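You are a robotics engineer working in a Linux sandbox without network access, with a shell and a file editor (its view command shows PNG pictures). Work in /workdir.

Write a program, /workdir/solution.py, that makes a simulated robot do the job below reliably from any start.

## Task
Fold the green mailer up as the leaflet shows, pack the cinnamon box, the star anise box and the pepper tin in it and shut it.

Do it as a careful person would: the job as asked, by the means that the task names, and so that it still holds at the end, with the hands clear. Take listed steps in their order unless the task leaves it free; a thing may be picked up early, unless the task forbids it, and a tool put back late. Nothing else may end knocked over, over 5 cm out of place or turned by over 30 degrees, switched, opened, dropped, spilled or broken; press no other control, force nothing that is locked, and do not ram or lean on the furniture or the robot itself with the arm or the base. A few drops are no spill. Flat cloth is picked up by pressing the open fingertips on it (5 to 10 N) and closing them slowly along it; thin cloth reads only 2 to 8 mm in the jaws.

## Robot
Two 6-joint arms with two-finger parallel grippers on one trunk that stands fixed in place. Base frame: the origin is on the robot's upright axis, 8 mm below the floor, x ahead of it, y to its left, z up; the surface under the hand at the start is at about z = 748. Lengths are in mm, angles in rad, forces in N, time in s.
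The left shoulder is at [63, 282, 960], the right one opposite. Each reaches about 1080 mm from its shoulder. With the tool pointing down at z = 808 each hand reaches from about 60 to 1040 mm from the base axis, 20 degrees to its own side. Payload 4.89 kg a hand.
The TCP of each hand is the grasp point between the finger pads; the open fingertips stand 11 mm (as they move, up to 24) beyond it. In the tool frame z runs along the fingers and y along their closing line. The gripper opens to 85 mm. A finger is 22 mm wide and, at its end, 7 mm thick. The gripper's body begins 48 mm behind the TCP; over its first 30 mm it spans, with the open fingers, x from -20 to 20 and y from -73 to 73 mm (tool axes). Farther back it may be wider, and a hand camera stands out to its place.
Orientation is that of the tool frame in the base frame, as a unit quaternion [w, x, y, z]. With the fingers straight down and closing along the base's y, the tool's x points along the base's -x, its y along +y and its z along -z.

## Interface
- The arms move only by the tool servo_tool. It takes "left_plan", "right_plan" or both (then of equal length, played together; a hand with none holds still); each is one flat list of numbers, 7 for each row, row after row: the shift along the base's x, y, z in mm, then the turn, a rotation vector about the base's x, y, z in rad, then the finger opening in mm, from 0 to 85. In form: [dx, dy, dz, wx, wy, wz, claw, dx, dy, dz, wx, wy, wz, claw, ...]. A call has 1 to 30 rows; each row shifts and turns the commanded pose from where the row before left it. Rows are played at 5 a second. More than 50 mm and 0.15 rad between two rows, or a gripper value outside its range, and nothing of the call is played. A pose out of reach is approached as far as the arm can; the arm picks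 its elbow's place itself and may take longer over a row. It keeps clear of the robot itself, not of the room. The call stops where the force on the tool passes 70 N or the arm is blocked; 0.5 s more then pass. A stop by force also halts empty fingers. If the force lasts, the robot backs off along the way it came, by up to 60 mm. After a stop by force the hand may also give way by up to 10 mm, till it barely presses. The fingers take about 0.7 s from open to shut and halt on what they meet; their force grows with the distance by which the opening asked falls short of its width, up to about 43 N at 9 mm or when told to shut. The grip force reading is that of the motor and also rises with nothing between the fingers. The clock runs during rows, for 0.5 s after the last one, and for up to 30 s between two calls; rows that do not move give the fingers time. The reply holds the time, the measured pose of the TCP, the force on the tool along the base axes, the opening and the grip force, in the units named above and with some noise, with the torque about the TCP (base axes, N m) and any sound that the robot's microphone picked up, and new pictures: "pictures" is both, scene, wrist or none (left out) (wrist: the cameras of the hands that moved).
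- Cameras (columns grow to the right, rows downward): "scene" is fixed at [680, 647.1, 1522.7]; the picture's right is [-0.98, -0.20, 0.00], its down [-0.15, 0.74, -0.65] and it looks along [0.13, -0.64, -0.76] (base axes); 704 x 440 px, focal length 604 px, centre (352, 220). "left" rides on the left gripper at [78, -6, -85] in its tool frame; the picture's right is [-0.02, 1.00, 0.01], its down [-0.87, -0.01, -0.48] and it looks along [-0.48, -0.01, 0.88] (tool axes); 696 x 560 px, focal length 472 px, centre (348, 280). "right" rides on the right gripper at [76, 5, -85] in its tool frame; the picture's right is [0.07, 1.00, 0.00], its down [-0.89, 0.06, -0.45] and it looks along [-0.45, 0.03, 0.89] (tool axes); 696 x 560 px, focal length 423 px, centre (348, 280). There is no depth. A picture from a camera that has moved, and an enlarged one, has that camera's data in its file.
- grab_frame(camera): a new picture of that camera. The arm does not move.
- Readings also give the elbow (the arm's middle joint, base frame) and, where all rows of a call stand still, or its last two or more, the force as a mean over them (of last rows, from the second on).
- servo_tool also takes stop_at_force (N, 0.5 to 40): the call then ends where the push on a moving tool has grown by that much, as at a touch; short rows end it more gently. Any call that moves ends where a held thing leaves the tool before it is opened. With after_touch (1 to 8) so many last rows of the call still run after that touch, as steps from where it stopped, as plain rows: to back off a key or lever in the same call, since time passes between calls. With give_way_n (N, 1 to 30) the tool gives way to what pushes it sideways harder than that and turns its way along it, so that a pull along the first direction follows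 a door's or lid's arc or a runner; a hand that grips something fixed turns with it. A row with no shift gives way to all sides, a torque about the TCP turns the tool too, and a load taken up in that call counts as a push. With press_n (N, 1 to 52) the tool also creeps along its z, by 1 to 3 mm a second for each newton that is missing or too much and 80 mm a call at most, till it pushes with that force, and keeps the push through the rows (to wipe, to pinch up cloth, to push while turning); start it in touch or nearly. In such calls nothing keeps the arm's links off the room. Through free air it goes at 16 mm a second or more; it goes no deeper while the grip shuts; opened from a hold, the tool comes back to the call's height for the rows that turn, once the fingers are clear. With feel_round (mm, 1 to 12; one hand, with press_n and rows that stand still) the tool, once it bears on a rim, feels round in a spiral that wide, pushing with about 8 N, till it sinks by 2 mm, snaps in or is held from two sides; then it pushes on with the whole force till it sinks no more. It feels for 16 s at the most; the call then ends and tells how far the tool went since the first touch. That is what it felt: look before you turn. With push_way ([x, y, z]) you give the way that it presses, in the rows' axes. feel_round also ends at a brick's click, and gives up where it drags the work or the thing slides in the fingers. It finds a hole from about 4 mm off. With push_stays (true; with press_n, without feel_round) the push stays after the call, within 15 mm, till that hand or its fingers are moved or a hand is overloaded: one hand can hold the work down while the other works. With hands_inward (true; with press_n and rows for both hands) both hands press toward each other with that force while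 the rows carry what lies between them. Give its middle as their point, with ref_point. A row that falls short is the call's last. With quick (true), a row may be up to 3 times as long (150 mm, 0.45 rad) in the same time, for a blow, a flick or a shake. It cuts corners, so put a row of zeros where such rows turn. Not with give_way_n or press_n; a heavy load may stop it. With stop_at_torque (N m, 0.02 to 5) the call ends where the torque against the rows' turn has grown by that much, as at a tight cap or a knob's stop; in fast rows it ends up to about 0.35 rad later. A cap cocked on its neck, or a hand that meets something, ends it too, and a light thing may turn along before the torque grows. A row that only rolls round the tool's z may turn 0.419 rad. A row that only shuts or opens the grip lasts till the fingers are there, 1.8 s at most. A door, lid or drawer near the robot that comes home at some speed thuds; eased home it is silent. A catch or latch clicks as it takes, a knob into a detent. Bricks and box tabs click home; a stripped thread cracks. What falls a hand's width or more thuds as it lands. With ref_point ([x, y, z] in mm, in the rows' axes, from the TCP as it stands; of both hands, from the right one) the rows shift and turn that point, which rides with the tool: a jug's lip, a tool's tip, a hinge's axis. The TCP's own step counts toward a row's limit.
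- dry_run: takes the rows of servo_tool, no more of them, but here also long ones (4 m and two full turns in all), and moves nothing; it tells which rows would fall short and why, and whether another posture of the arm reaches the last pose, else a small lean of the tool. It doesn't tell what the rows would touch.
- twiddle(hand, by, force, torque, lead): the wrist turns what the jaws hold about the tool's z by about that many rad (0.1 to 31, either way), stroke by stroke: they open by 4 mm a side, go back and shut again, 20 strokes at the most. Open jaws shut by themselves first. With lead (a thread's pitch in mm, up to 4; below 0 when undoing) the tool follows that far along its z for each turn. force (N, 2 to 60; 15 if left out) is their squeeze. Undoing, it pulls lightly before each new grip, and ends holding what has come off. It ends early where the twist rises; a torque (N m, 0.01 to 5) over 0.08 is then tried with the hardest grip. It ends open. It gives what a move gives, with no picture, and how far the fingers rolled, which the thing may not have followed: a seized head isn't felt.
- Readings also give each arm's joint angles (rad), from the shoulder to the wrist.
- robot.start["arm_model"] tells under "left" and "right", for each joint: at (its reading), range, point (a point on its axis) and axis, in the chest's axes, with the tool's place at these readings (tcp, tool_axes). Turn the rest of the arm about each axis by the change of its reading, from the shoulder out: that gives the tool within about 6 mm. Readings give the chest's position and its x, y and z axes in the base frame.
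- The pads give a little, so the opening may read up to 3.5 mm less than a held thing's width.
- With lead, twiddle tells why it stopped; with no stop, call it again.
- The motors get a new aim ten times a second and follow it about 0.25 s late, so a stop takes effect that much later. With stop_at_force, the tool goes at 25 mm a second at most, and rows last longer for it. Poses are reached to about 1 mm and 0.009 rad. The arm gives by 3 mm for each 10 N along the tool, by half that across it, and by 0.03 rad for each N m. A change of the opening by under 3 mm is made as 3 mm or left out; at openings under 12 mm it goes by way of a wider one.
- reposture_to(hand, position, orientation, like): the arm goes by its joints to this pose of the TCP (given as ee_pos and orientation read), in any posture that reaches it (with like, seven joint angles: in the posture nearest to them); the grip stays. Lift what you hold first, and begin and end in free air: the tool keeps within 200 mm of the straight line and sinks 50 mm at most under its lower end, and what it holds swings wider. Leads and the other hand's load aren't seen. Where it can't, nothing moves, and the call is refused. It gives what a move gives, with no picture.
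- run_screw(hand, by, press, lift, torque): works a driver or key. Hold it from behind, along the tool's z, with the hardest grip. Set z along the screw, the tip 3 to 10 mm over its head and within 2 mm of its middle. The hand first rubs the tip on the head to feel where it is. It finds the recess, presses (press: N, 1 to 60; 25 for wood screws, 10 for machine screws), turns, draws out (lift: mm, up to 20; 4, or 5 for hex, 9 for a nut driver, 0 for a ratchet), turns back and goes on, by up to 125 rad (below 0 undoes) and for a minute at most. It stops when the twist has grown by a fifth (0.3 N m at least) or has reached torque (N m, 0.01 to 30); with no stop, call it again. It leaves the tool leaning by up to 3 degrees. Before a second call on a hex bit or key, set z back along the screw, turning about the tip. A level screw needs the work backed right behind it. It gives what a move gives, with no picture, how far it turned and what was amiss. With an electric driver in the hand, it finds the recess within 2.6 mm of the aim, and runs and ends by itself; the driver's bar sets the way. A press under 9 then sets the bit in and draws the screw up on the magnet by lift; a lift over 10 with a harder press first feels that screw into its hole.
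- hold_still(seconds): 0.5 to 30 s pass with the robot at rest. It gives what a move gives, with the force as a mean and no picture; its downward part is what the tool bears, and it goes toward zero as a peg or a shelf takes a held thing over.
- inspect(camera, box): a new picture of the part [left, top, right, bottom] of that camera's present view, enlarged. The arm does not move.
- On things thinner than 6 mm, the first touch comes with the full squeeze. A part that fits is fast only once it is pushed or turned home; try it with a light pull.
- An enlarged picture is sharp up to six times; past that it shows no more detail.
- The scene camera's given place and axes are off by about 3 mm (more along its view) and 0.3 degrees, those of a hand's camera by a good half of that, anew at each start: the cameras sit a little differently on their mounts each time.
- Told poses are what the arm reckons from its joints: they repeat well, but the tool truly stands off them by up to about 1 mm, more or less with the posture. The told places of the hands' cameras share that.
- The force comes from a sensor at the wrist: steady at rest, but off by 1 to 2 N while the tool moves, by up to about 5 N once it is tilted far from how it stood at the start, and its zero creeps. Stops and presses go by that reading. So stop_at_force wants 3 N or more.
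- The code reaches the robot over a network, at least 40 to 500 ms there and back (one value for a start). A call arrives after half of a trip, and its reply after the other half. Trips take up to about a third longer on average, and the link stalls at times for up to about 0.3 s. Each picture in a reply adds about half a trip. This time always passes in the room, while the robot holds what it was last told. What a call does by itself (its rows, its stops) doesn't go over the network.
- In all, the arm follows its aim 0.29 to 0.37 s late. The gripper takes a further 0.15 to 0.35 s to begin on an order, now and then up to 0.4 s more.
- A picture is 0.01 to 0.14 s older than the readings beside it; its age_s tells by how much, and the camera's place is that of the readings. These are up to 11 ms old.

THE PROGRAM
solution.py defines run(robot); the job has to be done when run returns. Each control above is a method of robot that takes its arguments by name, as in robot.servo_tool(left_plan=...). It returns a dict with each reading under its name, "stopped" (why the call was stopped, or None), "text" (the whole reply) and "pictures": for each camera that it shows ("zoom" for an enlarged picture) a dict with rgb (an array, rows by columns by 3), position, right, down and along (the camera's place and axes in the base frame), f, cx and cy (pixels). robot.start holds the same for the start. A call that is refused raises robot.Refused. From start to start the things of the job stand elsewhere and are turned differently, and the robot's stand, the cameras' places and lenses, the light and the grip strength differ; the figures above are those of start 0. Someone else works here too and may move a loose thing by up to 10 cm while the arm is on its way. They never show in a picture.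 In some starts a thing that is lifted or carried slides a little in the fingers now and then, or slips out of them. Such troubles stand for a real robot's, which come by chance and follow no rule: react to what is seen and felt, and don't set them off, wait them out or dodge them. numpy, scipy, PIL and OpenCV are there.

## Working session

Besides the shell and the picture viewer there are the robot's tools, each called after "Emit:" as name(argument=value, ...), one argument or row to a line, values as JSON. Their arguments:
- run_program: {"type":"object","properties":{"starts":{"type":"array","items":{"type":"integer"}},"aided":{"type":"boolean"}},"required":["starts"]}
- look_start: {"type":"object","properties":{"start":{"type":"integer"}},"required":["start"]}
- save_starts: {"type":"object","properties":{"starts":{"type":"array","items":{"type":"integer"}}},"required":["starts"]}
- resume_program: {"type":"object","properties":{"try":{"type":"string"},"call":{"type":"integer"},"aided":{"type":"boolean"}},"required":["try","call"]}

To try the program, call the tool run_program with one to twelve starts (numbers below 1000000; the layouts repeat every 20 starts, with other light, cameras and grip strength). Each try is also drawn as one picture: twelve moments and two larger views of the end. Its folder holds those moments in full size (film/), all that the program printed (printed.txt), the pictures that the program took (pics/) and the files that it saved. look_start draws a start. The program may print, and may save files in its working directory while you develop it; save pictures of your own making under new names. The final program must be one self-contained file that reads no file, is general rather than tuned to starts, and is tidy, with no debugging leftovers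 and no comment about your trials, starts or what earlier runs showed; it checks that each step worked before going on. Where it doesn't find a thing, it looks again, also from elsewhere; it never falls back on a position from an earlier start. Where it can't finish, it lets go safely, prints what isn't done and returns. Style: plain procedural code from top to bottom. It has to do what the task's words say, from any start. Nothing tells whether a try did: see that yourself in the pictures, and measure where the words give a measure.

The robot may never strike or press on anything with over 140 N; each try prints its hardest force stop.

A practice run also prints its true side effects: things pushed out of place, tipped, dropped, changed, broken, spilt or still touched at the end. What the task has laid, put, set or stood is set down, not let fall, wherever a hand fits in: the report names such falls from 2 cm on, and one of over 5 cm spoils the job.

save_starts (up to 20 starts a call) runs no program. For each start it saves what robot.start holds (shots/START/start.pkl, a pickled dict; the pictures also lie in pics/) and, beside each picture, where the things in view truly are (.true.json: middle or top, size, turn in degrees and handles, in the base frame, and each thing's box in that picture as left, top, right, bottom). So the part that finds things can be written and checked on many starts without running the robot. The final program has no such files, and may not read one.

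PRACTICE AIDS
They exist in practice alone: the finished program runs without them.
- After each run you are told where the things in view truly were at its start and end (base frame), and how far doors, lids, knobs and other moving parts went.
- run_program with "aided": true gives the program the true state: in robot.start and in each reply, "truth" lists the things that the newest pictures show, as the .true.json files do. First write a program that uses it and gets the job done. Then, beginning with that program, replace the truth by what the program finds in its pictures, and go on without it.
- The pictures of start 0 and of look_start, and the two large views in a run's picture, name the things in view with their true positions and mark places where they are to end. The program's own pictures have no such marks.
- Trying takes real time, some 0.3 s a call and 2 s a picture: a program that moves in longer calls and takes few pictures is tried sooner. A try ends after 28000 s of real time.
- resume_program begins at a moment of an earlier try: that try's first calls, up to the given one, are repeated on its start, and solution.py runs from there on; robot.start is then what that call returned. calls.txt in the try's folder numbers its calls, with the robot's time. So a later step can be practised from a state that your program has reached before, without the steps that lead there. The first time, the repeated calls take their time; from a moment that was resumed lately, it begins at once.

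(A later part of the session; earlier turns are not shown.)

View /workdir/dev/m0.png

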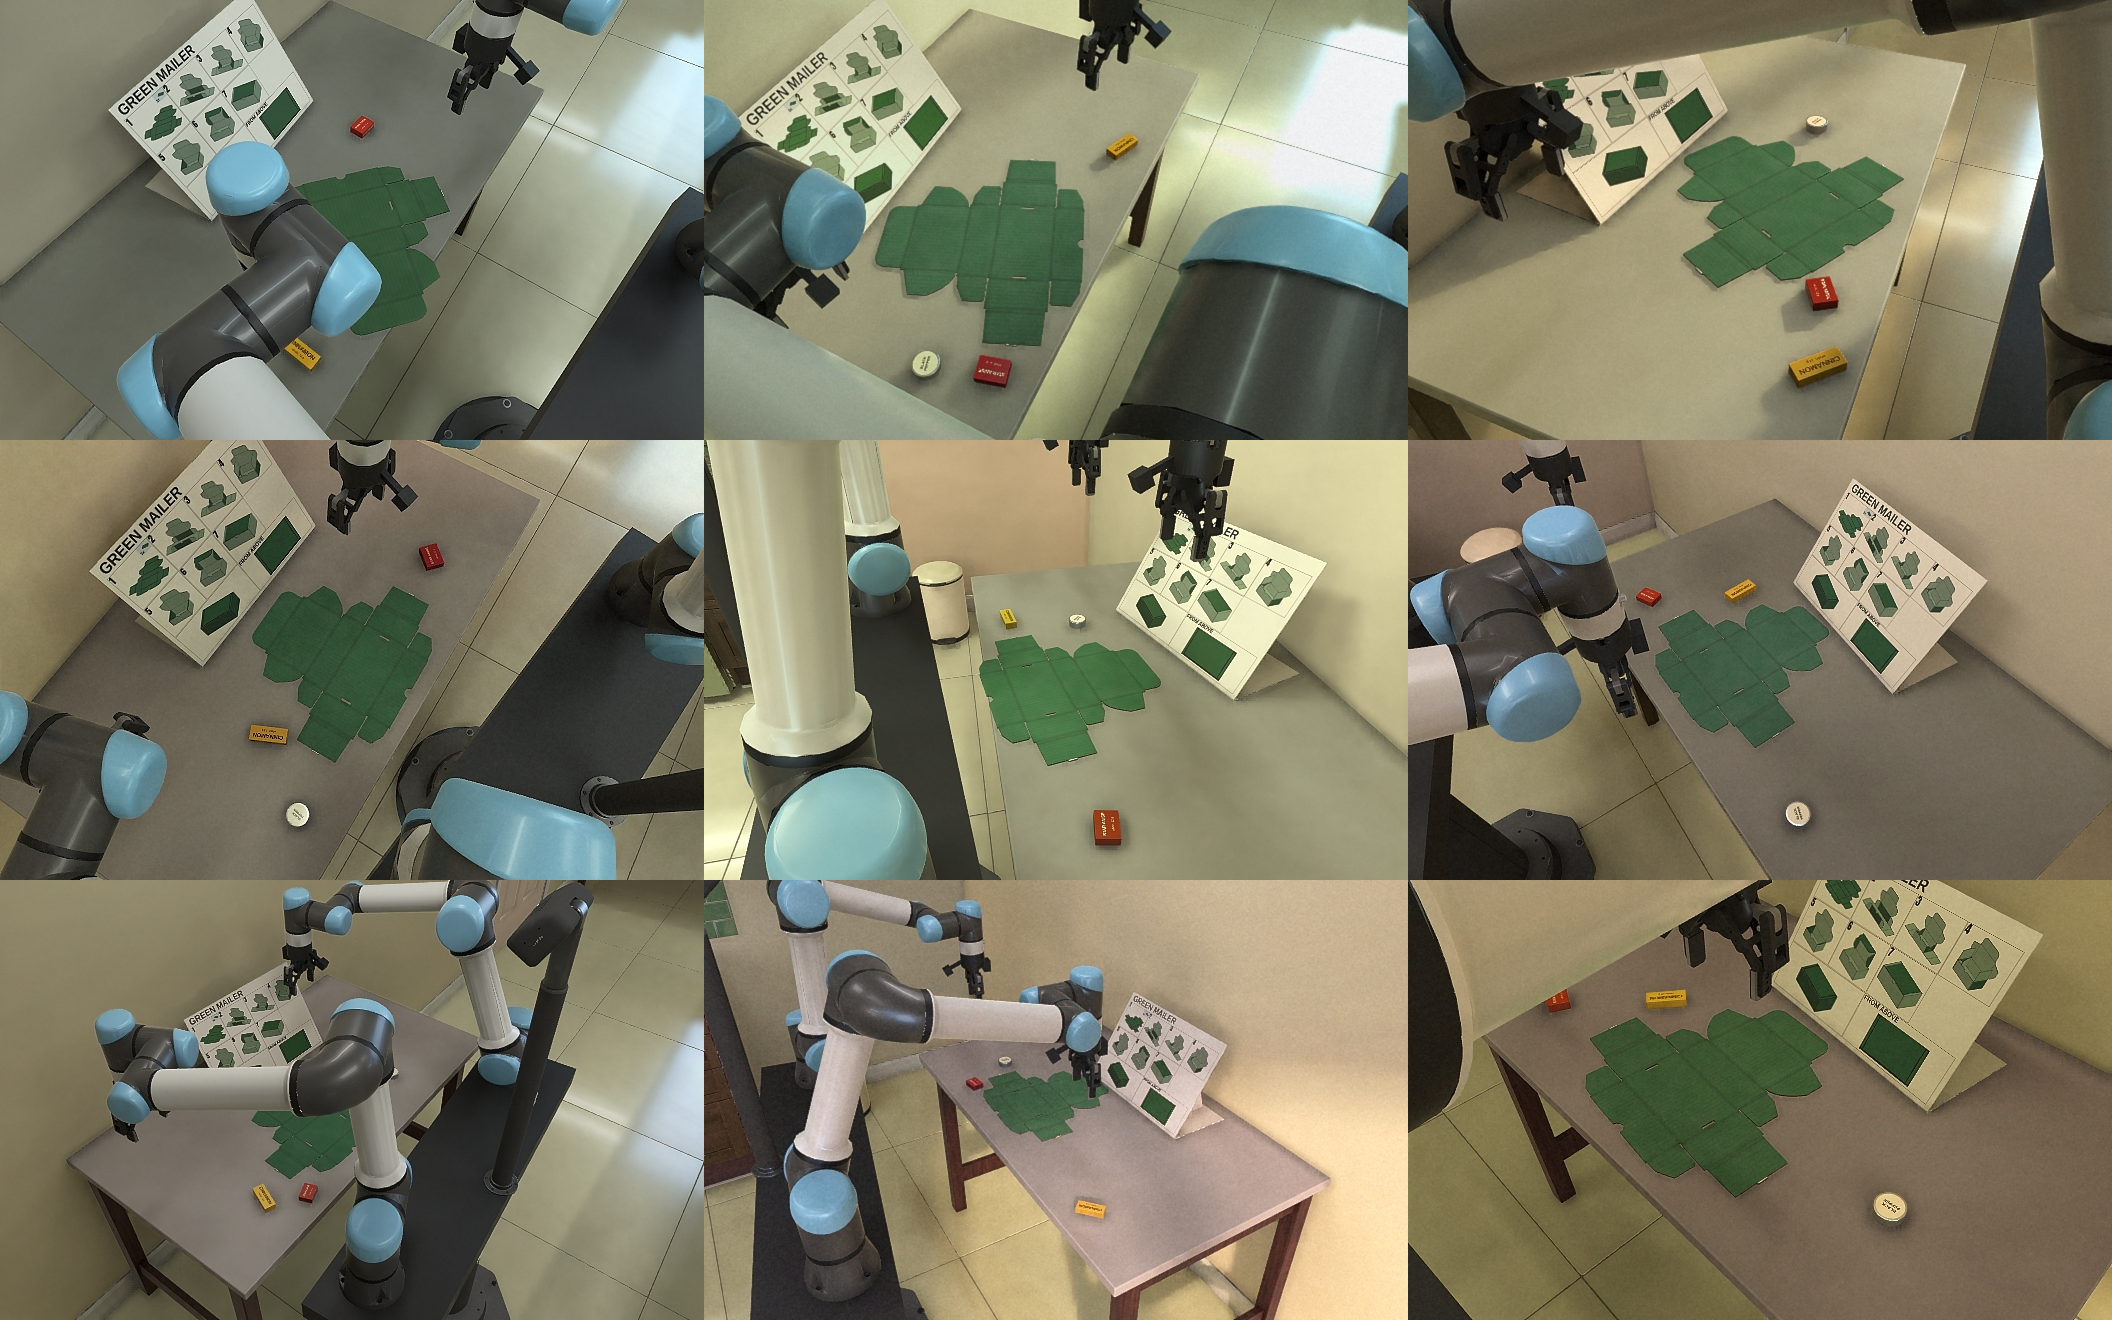

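View /workdir/dev/m1.png

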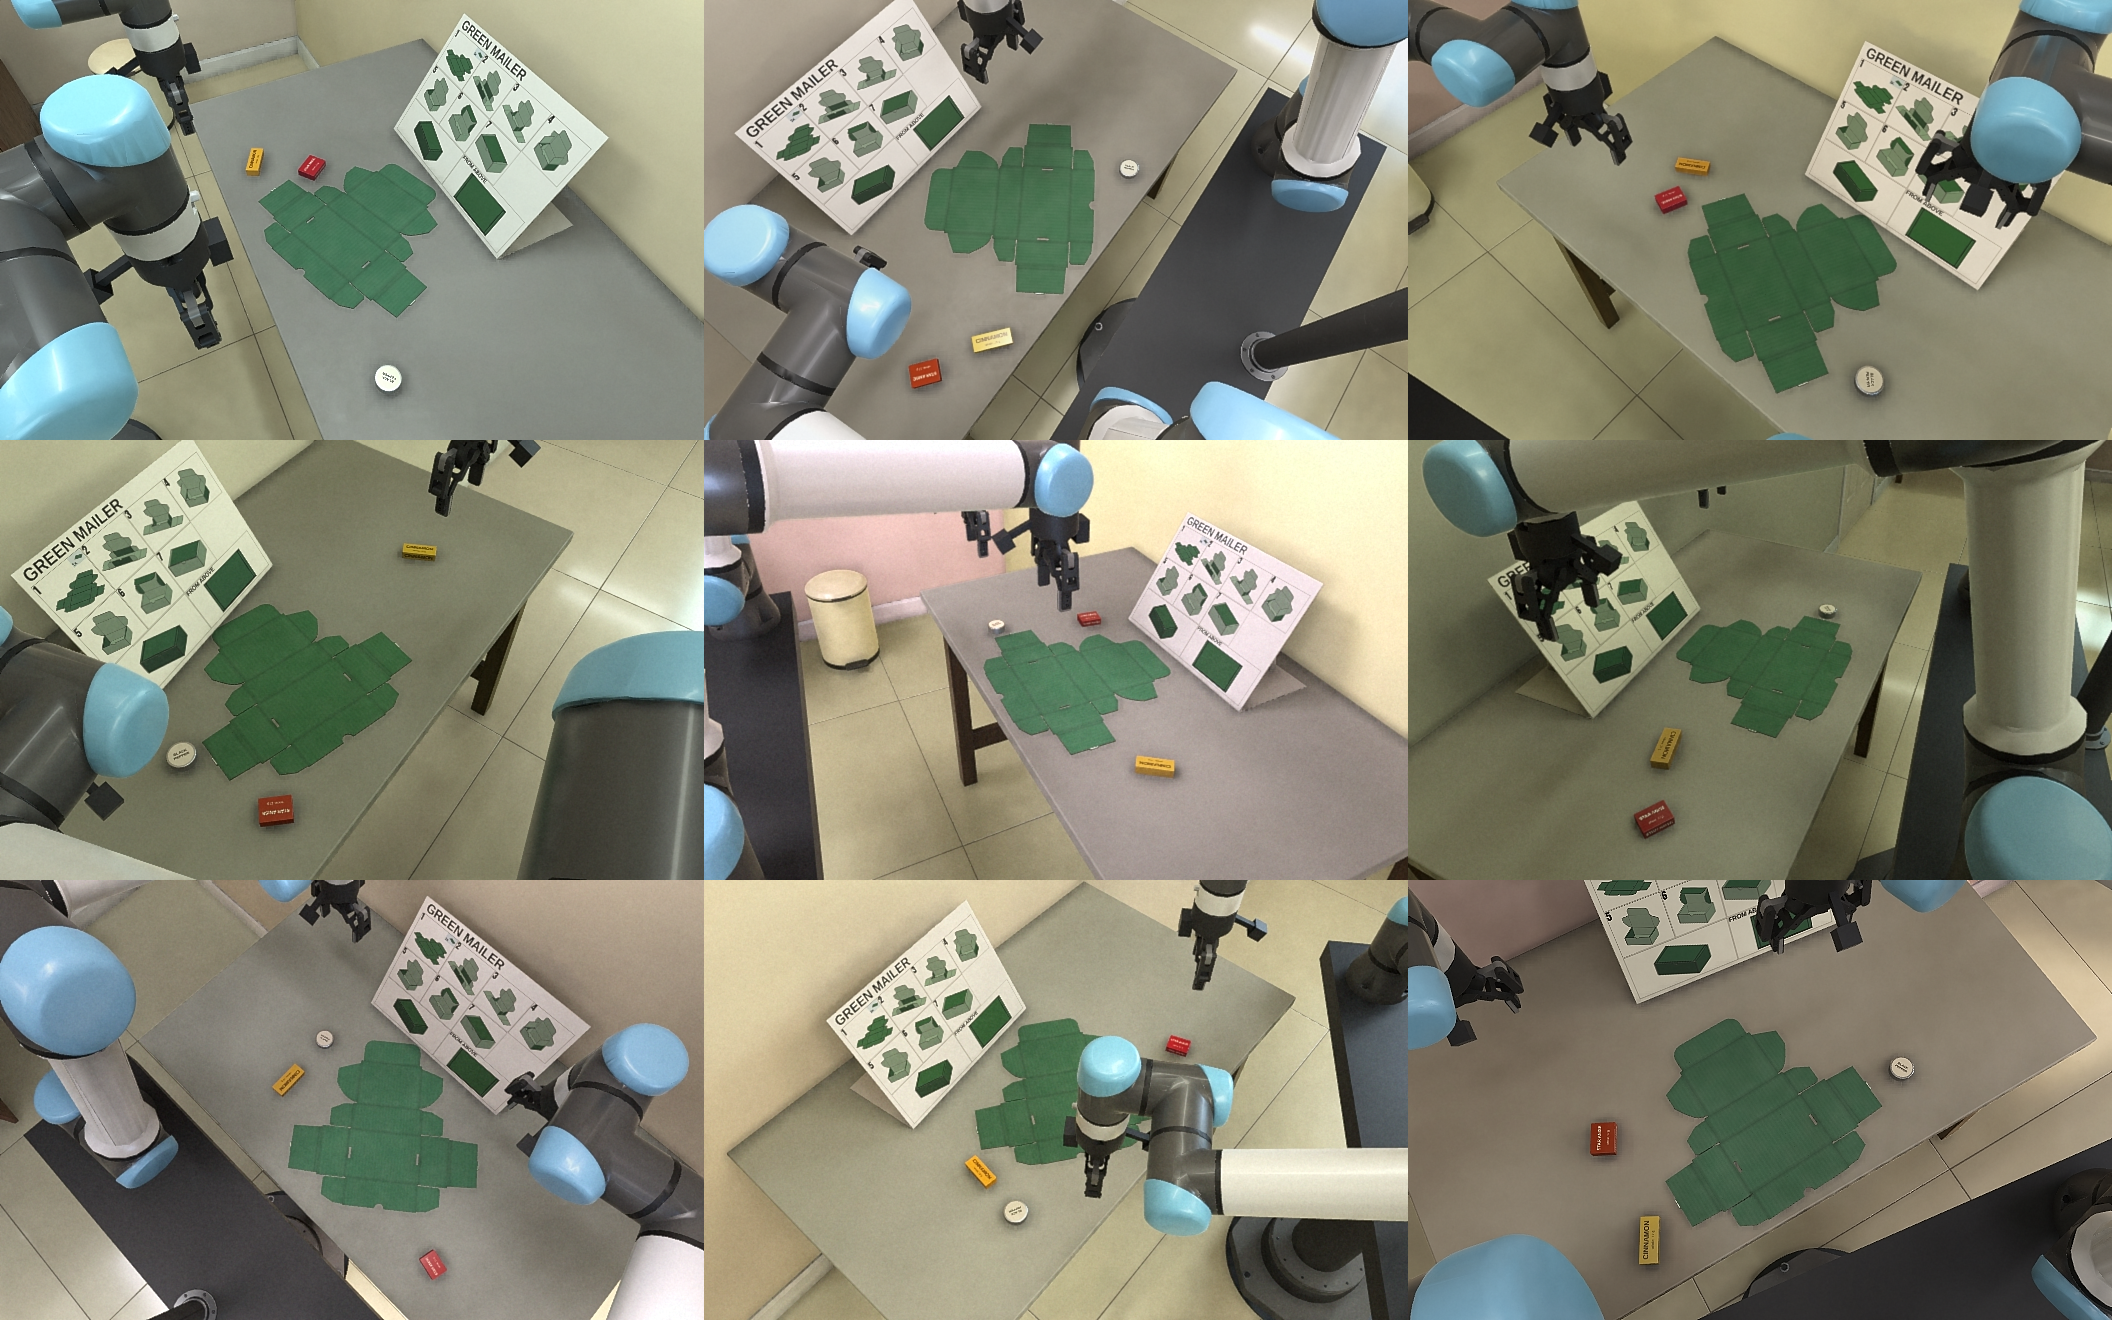

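```bash
cd /workdir && cat > solution.py <<'E'
import numpy as np, json
from PIL import Image
def run(robot):
    s=robot.start
    print(json.dumps(s.get('truth'),default=str))
    print([a for a in dir(robot) if not a.startswith('_')])
    for i,b in enumerate([[380,0,530,110],[460,0,640,130],[380,60,530,180],[450,90,620,230]]):
        r=robot.inspect(camera='scene',box=b)
        print(r.keys(), {k:(v if k!='rgb' else v.shape) for k,v in r['pictures']['zoom'].items()})
E
```

```text
(no output)
```

Emit:
run_program(
  starts=[9],
  aided=true,
)

```text
start 9: the program ran to its end; ended at 1 s after 4 calls; force stops 0; side effects: none; picture: runs/002_start9/film.png
truly, at the start (base frame, mm): green mailer middle [584.0, 18.0, 732.0], turned -100.0 degrees; cinnamon box middle [738.0, 213.0, 739.0], turned 139.0 degrees; green mailer inside top [589.0, 18.0, 733.0], turned -100.0 degrees; star anise box middle [603.0, 369.0, 739.0], turned 61.0 degrees; pepper tin middle [618.0, -360.0, 739.0], turned 90.0 degrees; green mailer left inner wall middle [618.0, 202.0, 732.0], turned to -0.0 degrees (shut 90.0, open 0.0); green mailer left wall top middle [612.0, 170.0, 732.0], turned to -0.0 degrees (shut 90.0, open 0.0); green mailer left outer wall middle [606.0, 136.0, 732.0], turned to -0.0 degrees (shut 90.0, open 0.0); green mailer left front ear middle [523.0, 141.0, 732.0], turned to -0.0 degrees (shut 90.0, open 0.0); green mailer left back ear middle [685.0, 111.0, 732.0], turned to 0.0 degrees (shut 90.0, open 0.0); green mailer right inner wall middle [551.0, -165.0, 732.0], turned to -0.0 degrees (shut 90.0, open 0.0); green mailer right wall top middle [557.0, -133.0, 732.0], turned to -0.0 degrees (shut 90.0, open 0.0); green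 mailer right outer wall middle [563.0, -100.0, 732.0], turned to -0.0 degrees (shut 90.0, open 0.0); green mailer right front ear middle [484.0, -74.0, 732.0], turned to -0.0 degrees (shut 90.0, open 0.0); green mailer right back ear middle [646.0, -104.0, 732.0], turned to 0.0 degrees (shut 90.0, open 0.0); green mailer front wall middle [502.0, 33.0, 732.0], turned to 0.0 degrees (shut 90.0, open 0.0)
truly, at the end (base frame, mm): green mailer middle [584.0, 18.0, 732.0], turned -100.0 degrees; cinnamon box middle [738.0, 213.0, 739.0], turned 139.0 degrees; green mailer inside top [589.0, 18.0, 733.0], turned -100.0 degrees; star anise box middle [603.0, 369.0, 739.0], turned 61.0 degrees; pepper tin middle [618.0, -360.0, 739.0], turned 90.0 degrees; green mailer left inner wall middle [618.0, 202.0, 732.0], turned to -0.0 degrees (shut 90.0, open 0.0); green mailer left wall top middle [612.0, 170.0, 732.0], turned to -0.0 degrees (shut 90.0, open 0.0); green mailer left outer wall middle [606.0, 136.0, 732.0], turned to -0.0 degrees (shut 90.0, open 0.0); green mailer left front ear middle [523.0, 141.0, 732.0], turned to -0.0 degrees (shut 90.0, open 0.0); green mailer left back ear middle [685.0, 111.0, 732.0], turned to 0.0 degrees (shut 90.0, open 0.0); green mailer right inner wall middle [551.0, -165.0, 732.0], turned to -0.0 degrees (shut 90.0, open 0.0); green mailer right wall top middle [557.0, -133.0, 732.0], turned to -0.0 degrees (shut 90.0, open 0.0); green mailer right outer wall middle [563.0, -100.0, 732.0], turned to -0.0 degrees (shut 90.0, open 0.0); green mailer right front ear middle [484.0, -74.0, 732.0], turned to -0.0 degrees (shut 90.0, open 0.0); green mailer right back ear middle [646.0, -104.0, 732.0], turned to 0.0 degrees (shut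 90.0, open 0.0); green mailer front wall middle [502.0, 33.0, 732.0], turned to 0.0 degrees (shut 90.0, open 0.0)
truly, parts that move: green mailer left inner wall turns from 90 (shut) to 0 (open) degrees: -0 at the start, -0 to -0 on the way, -0 at the end; green mailer left wall top turns from 90 (shut) to 0 (open) degrees: -0 at the start, -0 to -0 on the way, -0 at the end; green mailer left outer wall turns from 90 (shut) to 0 (open) degrees: -0 at the start, -0 to -0 on the way, -0 at the end; green mailer left front ear turns from 90 (shut) to 0 (open) degrees: -0 at the start, -0 to -0 on the way, -0 at the end; green mailer left back ear turns from 90 (shut) to 0 (open) degrees: 0 at the start, 0 to 0 on the way, 0 at the end; green mailer right inner wall turns from 90 (shut) to 0 (open) degrees: -0 at the start, -0 to -0 on the way, -0 at the end; green mailer right wall top turns from 90 (shut) to 0 (open) degrees: -0 at the start, -0 to -0 on the way, -0 at the end; green mailer right outer wall turns from 90 (shut) to 0 (open) degrees: -0 at the start, -0 to -0 on the way, -0 at the end
en": [90.0, 0.0]}, {"name": "green mailer right wall top", "centre": [557.0, -133.0, 732.0], "moves": "turns", "axis": [-0.98, 0.18, 0.0], "pivot": [558.0, -129.0, 732.0], "now": -0.0, "shut_open": [90.0, 0.0]}, {"name": "green mailer right outer wall", "centre": [563.0, -100.0, 732.0], "moves": "turns", "axis": [-0.98, 0.18, 0.0], "pivot": [569.0, -69.0, 732.0], "now": -0.0, "shut_open": [90.0, 0.0]}, {"name": "green mailer right front ear", "centre": [484.0, -74.0, 732.0], "handles": [[485.0, -92.0, 732.0]], "moves": "turns", "axis": [-0.98, 0.18, 0.0], "pivot": [485.0, -51.0, 732.0], "now": -0.0, "shut_open": [90.0, 0.0]}, {"name": "green mailer right back ear", "centre":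 [646.0, -104.0, 732.0], "handles": [[639.0, -120.0, 732.0]], "moves": "turns", "axis": [-0.98, 0.18, 0.0], "pivot": [653.0, -81.0, 732.0], "now": 0.0, "shut_open": [90.0, 0.0]}, {"name": "green mailer front wall", "centre": [502.0, 33.0, 732.0], "moves": "turns", "axis": [0.18, 0.98, 0.0], "pivot": [532.0, 28.0, 732.0], "now": 0.0, "shut_open": [90.0, 0.0]}]
['Refused', 'start']
dict_keys(['stopped', 'text', '4.00 times; it has an f, cx and cy of its own', 'truth', 'pictures']) {'position': array([ 159.2, -527. , 1434.7]), 'right': array([ 0.6633, -0.7483,  0.    ]), 'down': array([-0.54  , -0.4786, -0.6924]), 'along': array([ 0.5181,  0.4592, -0.7216]), 'f': 2417.8, 'cx': -60.0, 'cy': 880.0, 'age_s': 0.047, 'rgb': (440, 704, 3)}
dict_keys(['stopped', 'text', '3.38 times; it has an f, cx and cy of its own', 'truth', 'pictures']) {'position': array([ 159.2, -527. , 1434.7]), 'right': array([ 0.6633, -0.7483,  0.    ]), 'down': array([-0.54  , -0.4786, -0.6924]), 'along': array([ 0.5181,  0.4592, -0.7216]), 'f': 2045.8, 'cx': -318.2, 'cy': 744.6, 'age_s': 0.049, 'rgb': (440, 704, 3)}
dict_keys(['stopped', 'text', '3.67 times; it has an f, cx and cy of its own', 'truth', 'pictures']) {'position': array([ 159.2, -527. , 1434.7]), 'right': array([ 0.6633, -0.7483,  0.    ]), 'down': array([-0.54  , -0.4786, -0.6924]), 'along': array([ 0.5181,  0.4592, -0.7216]), 'f': 2216.3, 'cx': -25.7, 'cy': 586.7, 'age_s': 0.041, 'rgb': (440, 704, 3)}
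dict_keys(['stopped', 'text', '3.14 times; it has an f, cx and cy of its own', 'truth', 'pictures']) {'position': array([ 159.2, -527. , 1434.7]), 'right': array([ 0.6633, -0.7483,  0.    ]), 'down': array([-0.54  , -0.4786, -0.6924]), 'along': array([ 0.5181,  0.4592, -0.7216]), 'f': 1899.7, 'cx': -223.1, 'cy': 408.6, 'age_s': 0.047, 'rgb': (440, 704, 3)}
```

```bash
cd /workdir && ls -R runs | head -60; cat runs/002_start9/calls.txt; python3 -c "
from PIL import Image
import glob
fs=sorted(glob.glob('runs/002_start9/pics/*zoom*.png'));print(fs)
W=Image.new('RGB',(704*2,440*2))
for i,f in enumerate(fs): W.paste(Image.open(f),((i%2)*704,(i//2)*440))
W.save('dev/l.png')
"
```

```text
runs:
002_start9

runs/002_start9:
calls.txt
film
film.png
pics
printed.txt
solution.py

runs/002_start9/film:
00_0s.png
01_0s.png
02_0s.png
03_0s.png
04_0s.png
05_0s.png
06_1s.png
07_1s.png
08_1s.png
09_1s.png
10_1s.png
11_1s.png

runs/002_start9/pics:
000_left.json
000_left.png
000_right.json
000_right.png
000_scene.json
000_scene.png
001_zoom.json
001_zoom.png
002_zoom.json
002_zoom.png
003_zoom.json
003_zoom.png
004_zoom.json
004_zoom.png
1 0.1 s inspect
2 0.4 s inspect
3 0.6 s inspect
4 0.9 s inspect
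['runs/002_start9/pics/001_zoom.png', 'runs/002_start9/pics/002_zoom.png', 'runs/002_start9/pics/003_zoom.png', 'runs/002_start9/pics/004_zoom.png']
```

View /workdir/dev/l.png

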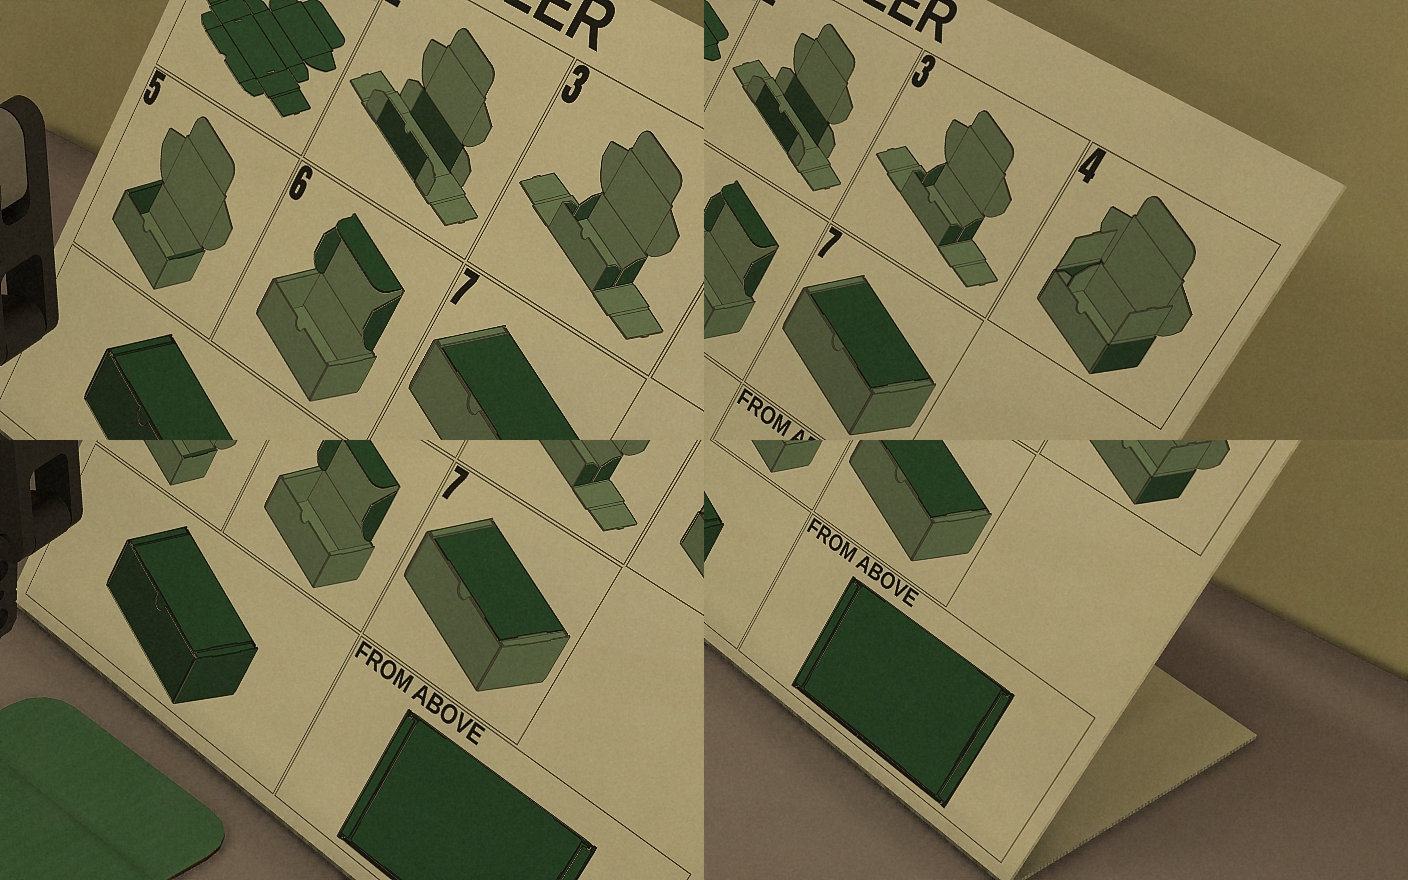

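```bash
cd /workdir && cat > dev/truth.py <<'E'
import json,pickle,numpy as np
def truth(s):
    T={}
    for c in ('scene','left','right'):
        for t in json.load(open(f'/workdir/shots/{s}/pics/000_{c}.true.json'))['things']:
            T[t['name'].replace('green mailer ','')]=t
    return T
def start(s): return pickle.load(open(f'/workdir/shots/{s}/start.pkl','rb'))
E
python3 - <<'E'
import sys; sys.path.insert(0,'dev')
from truth import *
for s in [0,2,4,5,6,9,11,16]:
    T=truth(s); m=T['green mailer']; a=np.radians(m['yaw']); c=np.array(m['centre'])
    if 'left inner wall' in T and 'right inner wall' in T:
        d=np.array(T['right inner wall']['handles'][0])-T['left inner wall']['handles'][0]; a=np.arctan2(d[1],d[0])
    R=np.array([[np.cos(a),np.sin(a),0],[-np.sin(a),np.cos(a),0]])
    print(s,m['size'],T['inside']['size'])
    for n in sorted(T):
        t=T[n]
        if 'moves' in t and not n.startswith('left'):
            print('   %-18s'%n,'c',(R@(t['centre']-c)).round(1),'p',(R@(t['pivot']-c)).round(1),'h',[(R@(h-c)).round(1) for h in t.get('handles',[])], t['shut_open'])
E
```

```text
0 [188.0, 105.0, 3.0] [144.0, 78.0]
   right back ear     c [113.1  77.1] p [89.9 78.9] h [array([130.3,  74. ])] [90.0, 0.0]
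   right front ear    c [113.3 -78.1] p [ 90.4 -80.3] h [array([131.2, -75.1])] [90.0, 0.0]
   right inner wall   c [179.3  -0.5] p [1.532e+02 1.000e-01] h [array([197.3,  -0.5])] [90.0, 0.0]
   right outer wall   c [120.2  -0.6] p [94.1 -0. ] h [] [90.0, 0.0]
   right wall top     c [150.2  -0. ] p [146.2  -0.2] h [] [90.0, 0.0]
2 [180.0, 113.0, 3.0] [136.0, 86.0]
   front wall         c [ -0.  -87.7] p [  0.3 -57.4] h [] [90.0, 0.0]
   right back ear     c [111.8  85.5] p [86.8 88.2] h [array([129.7,  81.6])] [90.0, 0.0]
   right front ear    c [111.8 -86.2] p [ 87.1 -88.5] h [array([129.7, -81.5])] [90.0, 0.0]
   right inner wall   c [188.3  -0.5] p [158.9  -0.8] h [array([211.4,  -0.7])] [90.0, 0.0]
   right outer wall   c [121.5  -0.4] p [89.9 -0.3] h [] [90.0, 0.0]
   right wall top     c [155.3  -0.7] p [151.7  -0.7] h [] [90.0, 0.0]
4 [177.0, 102.0, 3.0] [133.0, 76.0]
   back wall          c [ 0.3 78.9] p [ 0.1 51.6] h [] [90.0, 0.0]
   front wall         c [ -0.2 -77.9] p [ -0.1 -51.6] h [] [90.0, 0.0]
   lid                c [  0.2 154.9] p [  0.5 105.2] h [] [90.0, 0.0]
   right back ear     c [107.4  77.2] p [85.3 78.6] h [array([125. ,  73.3])] [90.0, 0.0]
   right front ear    c [108.3 -76.9] p [ 85.6 -79.4] h [array([125. , -73.5])] [90.0, 0.0]
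   right inner wall   c [176.2   0.4] p [149.9   0.6] h [array([195.5,   0.4])] [90.0, 0.0]
   right lid wing     c [ 97.6 155.7] p [ 78.  153.7] h [array([115.4, 166. ])] [90.0, 0.0]
   right outer wall   c [116.4  -0.2] p [89.1  0.1] h [] [90.0, 0.0]
   right wall top     c [146.8   0. ] p [142.7  -0.3] h [] [90.0, 0.0]
   tuck flap          c [-2.000e-01  2.288e+02] p [ -0.  204.5] h [array([2.00e-01, 2.44e+02])] [90.0, 0.0]
5 [181.0, 102.0, 3.0] [136.0, 76.0]
   back wall          c [ 0. 78.] p [ 0. 51.] h [] [90.0, 0.0]
   lid                c [  0. 155.] p [  0. 106.] h [] [90.0, 0.0]
   right back ear     c [109.  77.] p [87. 79.] h [array([126.,  74.])] [90.0, 0.0]
   right inner wall   c [179.  -0.] p [152.  -0.] h [array([198.,  -0.])] [90.0, 0.0]
   right lid wing     c [ 99. 156.] p [ 79. 154.] h [array([117., 166.])] [90.0, 0.0]
   right outer wall   c [118.  -0.] p [91. -0.] h [] [90.0, 0.0]
   right wall top     c [149.  -0.] p [146.  -0.] h [] [90.0, 0.0]
   tuck flap          c [ -1. 229.] p [ -1. 205.] h [array([ -1., 245.])] [90.0, 0.0]
6 [160.0, 114.0, 3.0] [115.0, 87.0]
   back wall          c [-0.1 88.1] p [-0.1 57. ] h [] [90.0, 0.0]
   front wall         c [  0.1 -88.1] p [  0.1 -57. ] h [] [90.0, 0.0]
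   right back ear     c [101.8  85.4] p [76.6 88.1] h [array([119.4,  81.7])] [90.0, 0.0]
   right front ear    c [102.  -86.6] p [ 76.4 -89. ] h [array([119.8, -82. ])] [90.0, 0.0]
   right inner wall   c [179.   -0.7] p [148.9  -0.8] h [array([201.8,  -0.6])] [90.0, 0.0]
   right outer wall   c [ 1.118e+02 -1.000e-01] p [80.5 -1. ] h [] [90.0, 0.0]
   right wall top     c [145.8  -1. ] p [141.9   0. ] h [] [90.0, 0.0]
9 [178.0, 107.0, 3.0] [134.0, 80.0]
   front wall         c [ -0.  -83.4] p [ -0.5 -53. ] h [] [90.0, 0.0]
   right back ear     c [108.9  82.9] p [85.  85.7] h [array([125.9,  78.9])] [90.0, 0.0]
   right front ear    c [108.5 -81.9] p [ 85.7 -85. ] h [array([126. , -77.6])] [90.0, 0.0]
   right inner wall   c [186.    0.4] p [1.565e+02 1.000e-01] h [array([208.3,   0.4])] [90.0, 0.0]
   right outer wall   c [119.9   0.5] p [88.3  0.9] h [] [90.0, 0.0]
   right wall top     c [153.4   0.5] p [149.3   0.8] h [] [90.0, 0.0]
11 [182.0, 109.0, 3.0] [137.0, 83.0]
   back wall          c [-0.8 82.1] p [-0.7 55.2] h [] [90.0, 0.0]
   lid                c [ -0.9 161.6] p [-1.000e-01  1.086e+02] h [] [90.0, 0.0]
   right back ear     c [110.3  80.7] p [87.2 83. ] h [array([128.5,  78. ])] [90.0, 0.0]
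   right front ear    c [110.9 -79.5] p [ 87.4 -81.7] h [array([129.1, -76.4])] [90.0, 0.0]
   right inner wall   c [176.8   1.1] p [150.7   0.4] h [array([195.2,   0.6])] [90.0, 0.0]
   right lid wing     c [ 98.7 162.3] p [ 78.8 160.3] h [array([116.2, 174. ])] [90.0, 0.0]
   right outer wall   c [118.    0.3] p [91.1  0.1] h [] [90.0, 0.0]
   right wall top     c [147.7   1.1] p [144.1   0.9] h [] [90.0, 0.0]
   tuck flap          c [ -0.4 238.2] p [ -0.4 214.9] h [array([ -0.5, 253.5])] [90.0, 0.0]
16 [171.0, 114.0, 3.0] [127.0, 87.0]
   back wall          c [-0.2 89. ] p [ 0.1 57. ] h [] [90.0, 0.0]
   lid                c [-1.000e-01  1.752e+02] p [  0.2 120.4] h [] [90.0, 0.0]
   right back ear     c [106.9  86.5] p [82.4 89.2] h [array([125.2,  82.3])] [90.0, 0.0]
   right front ear    c [106.9 -87.3] p [ 82.2 -89.6] h [array([125.6, -82.9])] [90.0, 0.0]
   right inner wall   c [187.4  -0.5] p [ 1.56e+02 -1.00e-01] h [array([2.108e+02, 2.000e-01])] [90.0, 0.0]
   right lid wing     c [ 98.1 175.9] p [ 74.8 173.8] h [array([120.1, 187.9])] [90.0, 0.0]
   right outer wall   c [117.6  -0.5] p [86.2 -0.1] h [] [90.0, 0.0]
   right wall top     c [153.2  -0.4] p [149.6  -0.2] h [] [90.0, 0.0]
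   tuck flap          c [ -0.5 259.3] p [2.000e-01 2.308e+02] h [array([-1.000e-01,  2.793e+02])] [90.0, 0.0]
```

```bash
cd /workdir && cat > dev/lib0.py <<'E'
import numpy as np, json, pickle
from scipy.spatial.transform import Rotation as Rot
from PIL import Image
np.set_printoptions(precision=1,suppress=True,linewidth=200)
S={}
def quatR(q): return Rot.from_quat([q[1],q[2],q[3],q[0]]).as_matrix()
def unit(v):
    v=np.array(v,float); return v/np.linalg.norm(v)
def frame(z,y):
    z=unit(z); y=np.array(y,float); y=unit(y-z*(y@z)); return np.column_stack([np.cross(y,z),y,z])
def framex(z,x):
    z=unit(z); x=np.array(x,float); x=unit(x-z*(x@z)); return np.column_stack([x,np.cross(z,x),z])
def rot(axis,deg): return Rot.from_rotvec(unit(axis)*np.radians(deg)).as_matrix()
def sync(r,hands=('left','right')):
    for h in hands:
        S[h]=[np.array(r[h+'_ee_pos'],float),quatR(r[h+'_orientation']),S[h][2] if h in S else float(np.clip(r[h+'_gripper_width'],0,85))]
def init(robot):
    S['robot']=robot; S['last']=robot.start; sync(robot.start)
    for h in ('left','right'):
        if S[h][2]<3: S[h][2]=0.
def rows(a,b,n):
    w=Rot.from_matrix(b[1]@a[1].T).as_rotvec()/n; d=(b[0]-a[0])/n
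    return [[*d,*w,b[2]] for i in range(n)]
def need(a,b,step,turn):
    return int(max(1,np.ceil(np.linalg.norm(b[0]-a[0])/step-1e-6),np.ceil(np.linalg.norm(Rot.from_matrix(b[1]@a[1].T).as_rotvec())/turn-1e-6)))
def go(left=None,right=None,step=45,turn=0.14,wait=0,pictures=None,**kw):
    W={h:(w if isinstance(w,list) else [w]) for h,w in (('left',left),('right',right)) if w is not None}
    plan={h:[] for h in W}; cur={h:S[h] for h in W}
    for i in range(max(len(w) for w in W.values())):
        nxt={}
        for h,w in W.items():
            t=w[min(i,len(w)-1)]; t=list(t)+[None]*(3-len(t))
            nxt[h]=[cur[h][k] if t[k] is None else (np.array(t[k],float) if k<2 else float(t[k])) for k in range(3)]
        n=max(need(cur[h],nxt[h],step,turn) for h in W)
        for h in W: plan[h]+=rows(cur[h],nxt[h],n)
        cur=nxt
    for h in W: plan[h]+=[[0]*6+[cur[h][2]]]*wait
    N=len(next(iter(plan.values())))
    for i in range(0,N,30):
        a={h+'_plan':[float(v) for r in plan[h][i:i+30] for v in r] for h in W}
        if pictures and i+30>=N: a['pictures']=pictures
        r=S['robot'].servo_tool(**a,**kw); S['last']=r
        snd=[l for l in r['text'].split('\n') if 'sound' in l or 'heard' in l]
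        if snd: print('   SOUND',snd)
        if r['stopped']:
            print('   STOPPED',r['stopped'])
            for h in W: S[h][2]=cur[h][2]
            sync(r,W); return r
    for h in W: S[h]=cur[h]
    return r
def truth(r):
    return {t['name'].replace('green mailer ',''):t for t in r.get('truth',[])}
def show(tag,r):
    T=truth(r)
    print(tag,'t=%.1f'%r['time'],'L',np.array(r['left_ee_pos']),np.array(r['left_ft_force']),r['left_gripper_width'],'R',np.array(r['right_ee_pos']),np.array(r['right_ft_force']),r['right_gripper_width'])
    if r.get('pictures'):
        print('      ',{n:t['now'] for n,t in T.items() if 'now' in t and abs(t['now'])>0.5}, (T['green mailer']['centre'],T['green mailer']['yaw'],T['green mailer']['tilt']) if 'green mailer' in T else '')
E
cat > dev/e1.py <<'E'
def run(robot):
    init(robot)
    T=truth(robot.start); c=np.array(T['green mailer']['centre'])
    D=frame([0,0,-1],[0,1,0])
    Rl=rot([0,1,0],28)@D
    r=go(right=(c+[40,0,330],Rl),left=([450,400,1050],D),pictures='both'); print(r['text'])
    for b in ([0,0,348,280],[348,0,696,280],[0,280,348,560],[348,280,696,560]):
        robot.inspect(camera='right',box=b)
    r=go(right=(c+[-40,-130,120],Rl),pictures='both')
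    r=go(right=(c+[0,-150,25],D),pictures='both')
    # gripper portrait
    r=go(right=([450,-150,1100],D))
    r=go(right=([450,-100,1100],framex([0,1,-0.5],[0,0,-1])),left=([450,200,950],D,85),pictures='both'); print(r['text'])
    r=go(left=([450,200,950],frame([0,0,-1],[1,0,0]),85),pictures='both'); print(r['text'])
    robot.grab_frame(camera='right')
    robot.inspect(camera='right',box=[174,200,522,480])
    r=go(left=(None,None,40),wait=3,pictures='both'); print(r['text'])
    robot.inspect(camera='right',box=[174,200,522,480])
    r=go(left=(None,None,0),wait=3,pictures='both'); print(r['text'])
    robot.inspect(camera='right',box=[174,200,522,480])
    r=go(left=(None,D,0),wait=3); print(r['text'])
    robot.inspect(camera='right',box=[174,200,522,480])
    print(robot.dry_run(left_plan=[0,-50,20,0,0,0,0]*6))
E
cat dev/lib0.py dev/e1.py > solution.py
```

```text
(no output)
```

Emit:
run_program(
  starts=[4],
  aided=true,
)

```text
start 4: the program ran to its end; ended at 28 s after 19 calls; force stops 0; side effects: none; picture: runs/003_start4/film.png
truly, at the start (base frame, mm): green mailer middle [421.0, 63.0, 735.0], turned -81.0 degrees; cinnamon box middle [483.0, 298.0, 743.0], turned 33.0 degrees; green mailer inside top [425.0, 64.0, 737.0], turned -81.0 degrees; star anise box middle [474.0, -241.0, 742.0], turned -34.0 degrees; pepper tin middle [335.0, 376.0, 743.0], turned 0.0 degrees; green mailer right back ear middle [514.0, -31.0, 735.0], turned to 0.0 degrees (shut 90.0, open 0.0); green mailer right lid wing middle [590.0, -9.0, 735.0], turned to 0.0 degrees (shut 90.0, open 0.0); green mailer right wall top middle [444.0, -82.0, 735.0], turned to -0.0 degrees (shut 90.0, open 0.0); green mailer right inner wall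 middle [449.0, -111.0, 735.0], turned to -0.0 degrees (shut 90.0, open 0.0); green mailer right outer wall middle [439.0, -52.0, 735.0], turned to -0.0 degrees (shut 90.0, open 0.0); green mailer back wall middle [499.0, 75.0, 735.0], turned to -0.0 degrees (shut 90.0, open 0.0); green mailer lid middle [574.0, 87.0, 735.0], turned to -0.0 degrees (shut 90.0, open 0.0); green mailer right front ear middle [362.0, -56.0, 735.0], turned to -0.0 degrees (shut 90.0, open 0.0); green mailer tuck flap middle [647.0, 99.0, 735.0], turned to -0.0 degrees (shut 90.0, open 0.0); mailer leaflet middle [809.0, 82.0, 866.0], turned -84.0 degrees; green mailer front wall middle [344.0, 51.0, 735.0], turned to 0.0 degrees (shut 90.0, open 0.0)
truly, at the end (base frame, mm): green mailer middle [421.0, 63.0, 735.0], turned -81.0 degrees; cinnamon box middle [483.0, 298.0, 743.0], turned 33.0 degrees; star anise box middle [474.0, -241.0, 742.0], turned -34.0 degrees; pepper tin middle [335.0, 376.0, 743.0], turned 0.0 degrees; green mailer left back ear middle [480.0, 181.0, 735.0], turned to 0.0 degrees (shut 90.0, open 0.0); green mailer left outer wall middle [403.0, 178.0, 735.0], turned to -0.0 degrees (shut 90.0, open 0.0); green mailer left wall top middle [398.0, 208.0, 735.0], turned to -0.0 degrees (shut 90.0, open 0.0); green mailer left inner wall middle [394.0, 237.0, 735.0], turned to -0.0 degrees (shut 90.0, open 0.0); green mailer left lid wing middle [560.0, 183.0, 735.0], turned to 0.0 degrees (shut 90.0, open 0.0); green mailer left front ear middle [328.0, 157.0, 735.0], turned to -0.0 degrees (shut 90.0, open 0.0); green mailer back wall middle [499.0, 75.0, 735.0], turned to -0.0 degrees (shut 90.0, open 0.0); green mailer lid middle [574.0, 87.0, 735.0], turned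 to -0.0 degrees (shut 90.0, open 0.0); green mailer front wall middle [344.0, 51.0, 735.0], turned to 0.0 degrees (shut 90.0, open 0.0); green mailer tuck flap middle [647.0, 99.0, 735.0], turned to -0.0 degrees (shut 90.0, open 0.0); green mailer right back ear middle [514.0, -31.0, 735.0], turned to 0.0 degrees (shut 90.0, open 0.0); green mailer right lid wing middle [590.0, -9.0, 735.0], turned to 0.0 degrees (shut 90.0, open 0.0)
truly, parts that move: green mailer right back ear turns from 90 (shut) to 0 (open) degrees: 0 at the start, 0 to 0 on the way, 0 at the end; green mailer right lid wing turns from 90 (shut) to 0 (open) degrees: 0 at the start, 0 to 0 on the way, 0 at the end; green mailer right wall top turns from 90 (shut) to 0 (open) degrees: -0 at the start, -0 to -0 on the way, -0 at the end; green mailer right inner wall turns from 90 (shut) to 0 (open) degrees: -0 at the start, -0 to -0 on the way, -0 at the end; green mailer right outer wall turns from 90 (shut) to 0 (open) degrees: -0 at the start, -0 to -0 on the way, -0 at the end; green mailer back wall turns from 90 (shut) to 0 (open) degrees: -0 at the start, -0 to -0 on the way, -0 at the end; green mailer lid turns from 90 (shut) to 0 (open) degrees: -0 at the start, -0 to -0 on the way, -0 at the end; green mailer right front ear turns from 90 (shut) to 0 (open) degrees: -0 at the start, -0 to -0 on the way, -0 at the end
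 mailer left back ear', 'centre': [480.0, 181.0, 735.0], 'handles': [[474.0, 198.0, 735.0]], 'moves': 'turns', 'axis': [0.99, 0.16, 0.0], 'pivot': [486.0, 160.0, 735.0], 'now': 0.0, 'shut_open': [90.0, 0.0]}, {'name': 'green mailer left outer wall', 'centre': [403.0, 178.0, 735.0], 'moves': 'turns', 'axis': [0.99, 0.16, 0.0], 'pivot': [407.0, 151.0, 735.0], 'now': -0.0, 'shut_open': [90.0, 0.0]}, {'name': 'green mailer left wall top', 'centre': [398.0, 208.0, 735.0], 'moves': 'turns', 'axis': [0.99, 0.16, 0.0], 'pivot': [399.0, 204.0, 735.0], 'now': -0.0, 'shut_open': [90.0, 0.0]}, {'name': 'green mailer left inner wall', 'centre': [394.0, 237.0, 735.0], 'handles': [[391.0, 256.0, 735.0]], 'moves': 'turns', 'axis': [0.99, 0.16, 0.0], 'pivot': [398.0, 211.0, 735.0], 'now': -0.0, 'shut_open': [90.0, 0.0]}, {'name': 'green mailer left lid wing', 'centre': [560.0, 183.0, 735.0], 'handles': [[567.0, 202.0, 735.0]], 'moves': 'turns', 'axis': [0.99, 0.16, 0.0], 'pivot': [561.0, 163.0, 735.0], 'now': 0.0, 'shut_open': [90.0, 0.0]}, {'name': 'green mailer left front ear', 'centre': [328.0, 157.0, 735.0], 'handles': [[329.0, 175.0, 735.0]], 'moves': 'turns', 'axis': [0.99, 0.16, 0.0], 'pivot': [330.0, 135.0, 735.0], 'now': -0.0, 'shut_open': [90.0, 0.0]}, {'name': 'green mailer back wall', 'centre': [499.0, 75.0, 735.0], 'moves': 'turns', 'axis': [0.16, -0.99, 0.0], 'pivot': [472.0, 71.0, 735.0], 'now': -0.0, 'shut_open': [90.0, 0.0]}, {'name': 'green mailer lid', 'centre': [574.0, 87.0, 735.0], 'moves': 'turns', 'axis': [0.16, -0.99, 0.0], 'pivot': [525.0, 79.0, 735.0], 'now': -0.0, 'shut_open': [90.0, 0.0]}, {'name': 'green mailer front wall', 'centre': [344.0, 51.0, 735.0], 'moves': 'turns', 'axis': [-0.16, 0.99, 0.0], 'pivot': [370.0, 55.0, 735.0], 'now': 0.0, 'shut_open': [90.0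, 0.0]}, {'name': 'green mailer tuck flap', 'centre': [647.0, 99.0, 735.0], 'handles': [[662.0, 101.0, 735.0]], 'moves': 'turns', 'axis': [0.16, -0.99, 0.0], 'pivot': [623.0, 95.0, 735.0], 'now': -0.0, 'shut_open': [90.0, 0.0]}, {'name': 'green mailer right back ear', 'centre': [514.0, -31.0, 735.0], 'handles': [[513.0, -49.0, 735.0]], 'moves': 'turns', 'axis': [-0.99, -0.16, 0.0], 'pivot': [512.0, -9.0, 735.0], 'now': 0.0, 'shut_open': [90.0, 0.0]}, {'name': 'green mailer right lid wing', 'centre': [590.0, -9.0, 735.0], 'handles': [[603.0, -25.0, 735.0]], 'moves': 'turns', 'axis': [-0.99, -0.16, 0.0], 'pivot': [585.0, 10.0, 735.0], 'now': 0.0, 'shut_open': [90.0, 0.0]}], 'pictures': {}}
```

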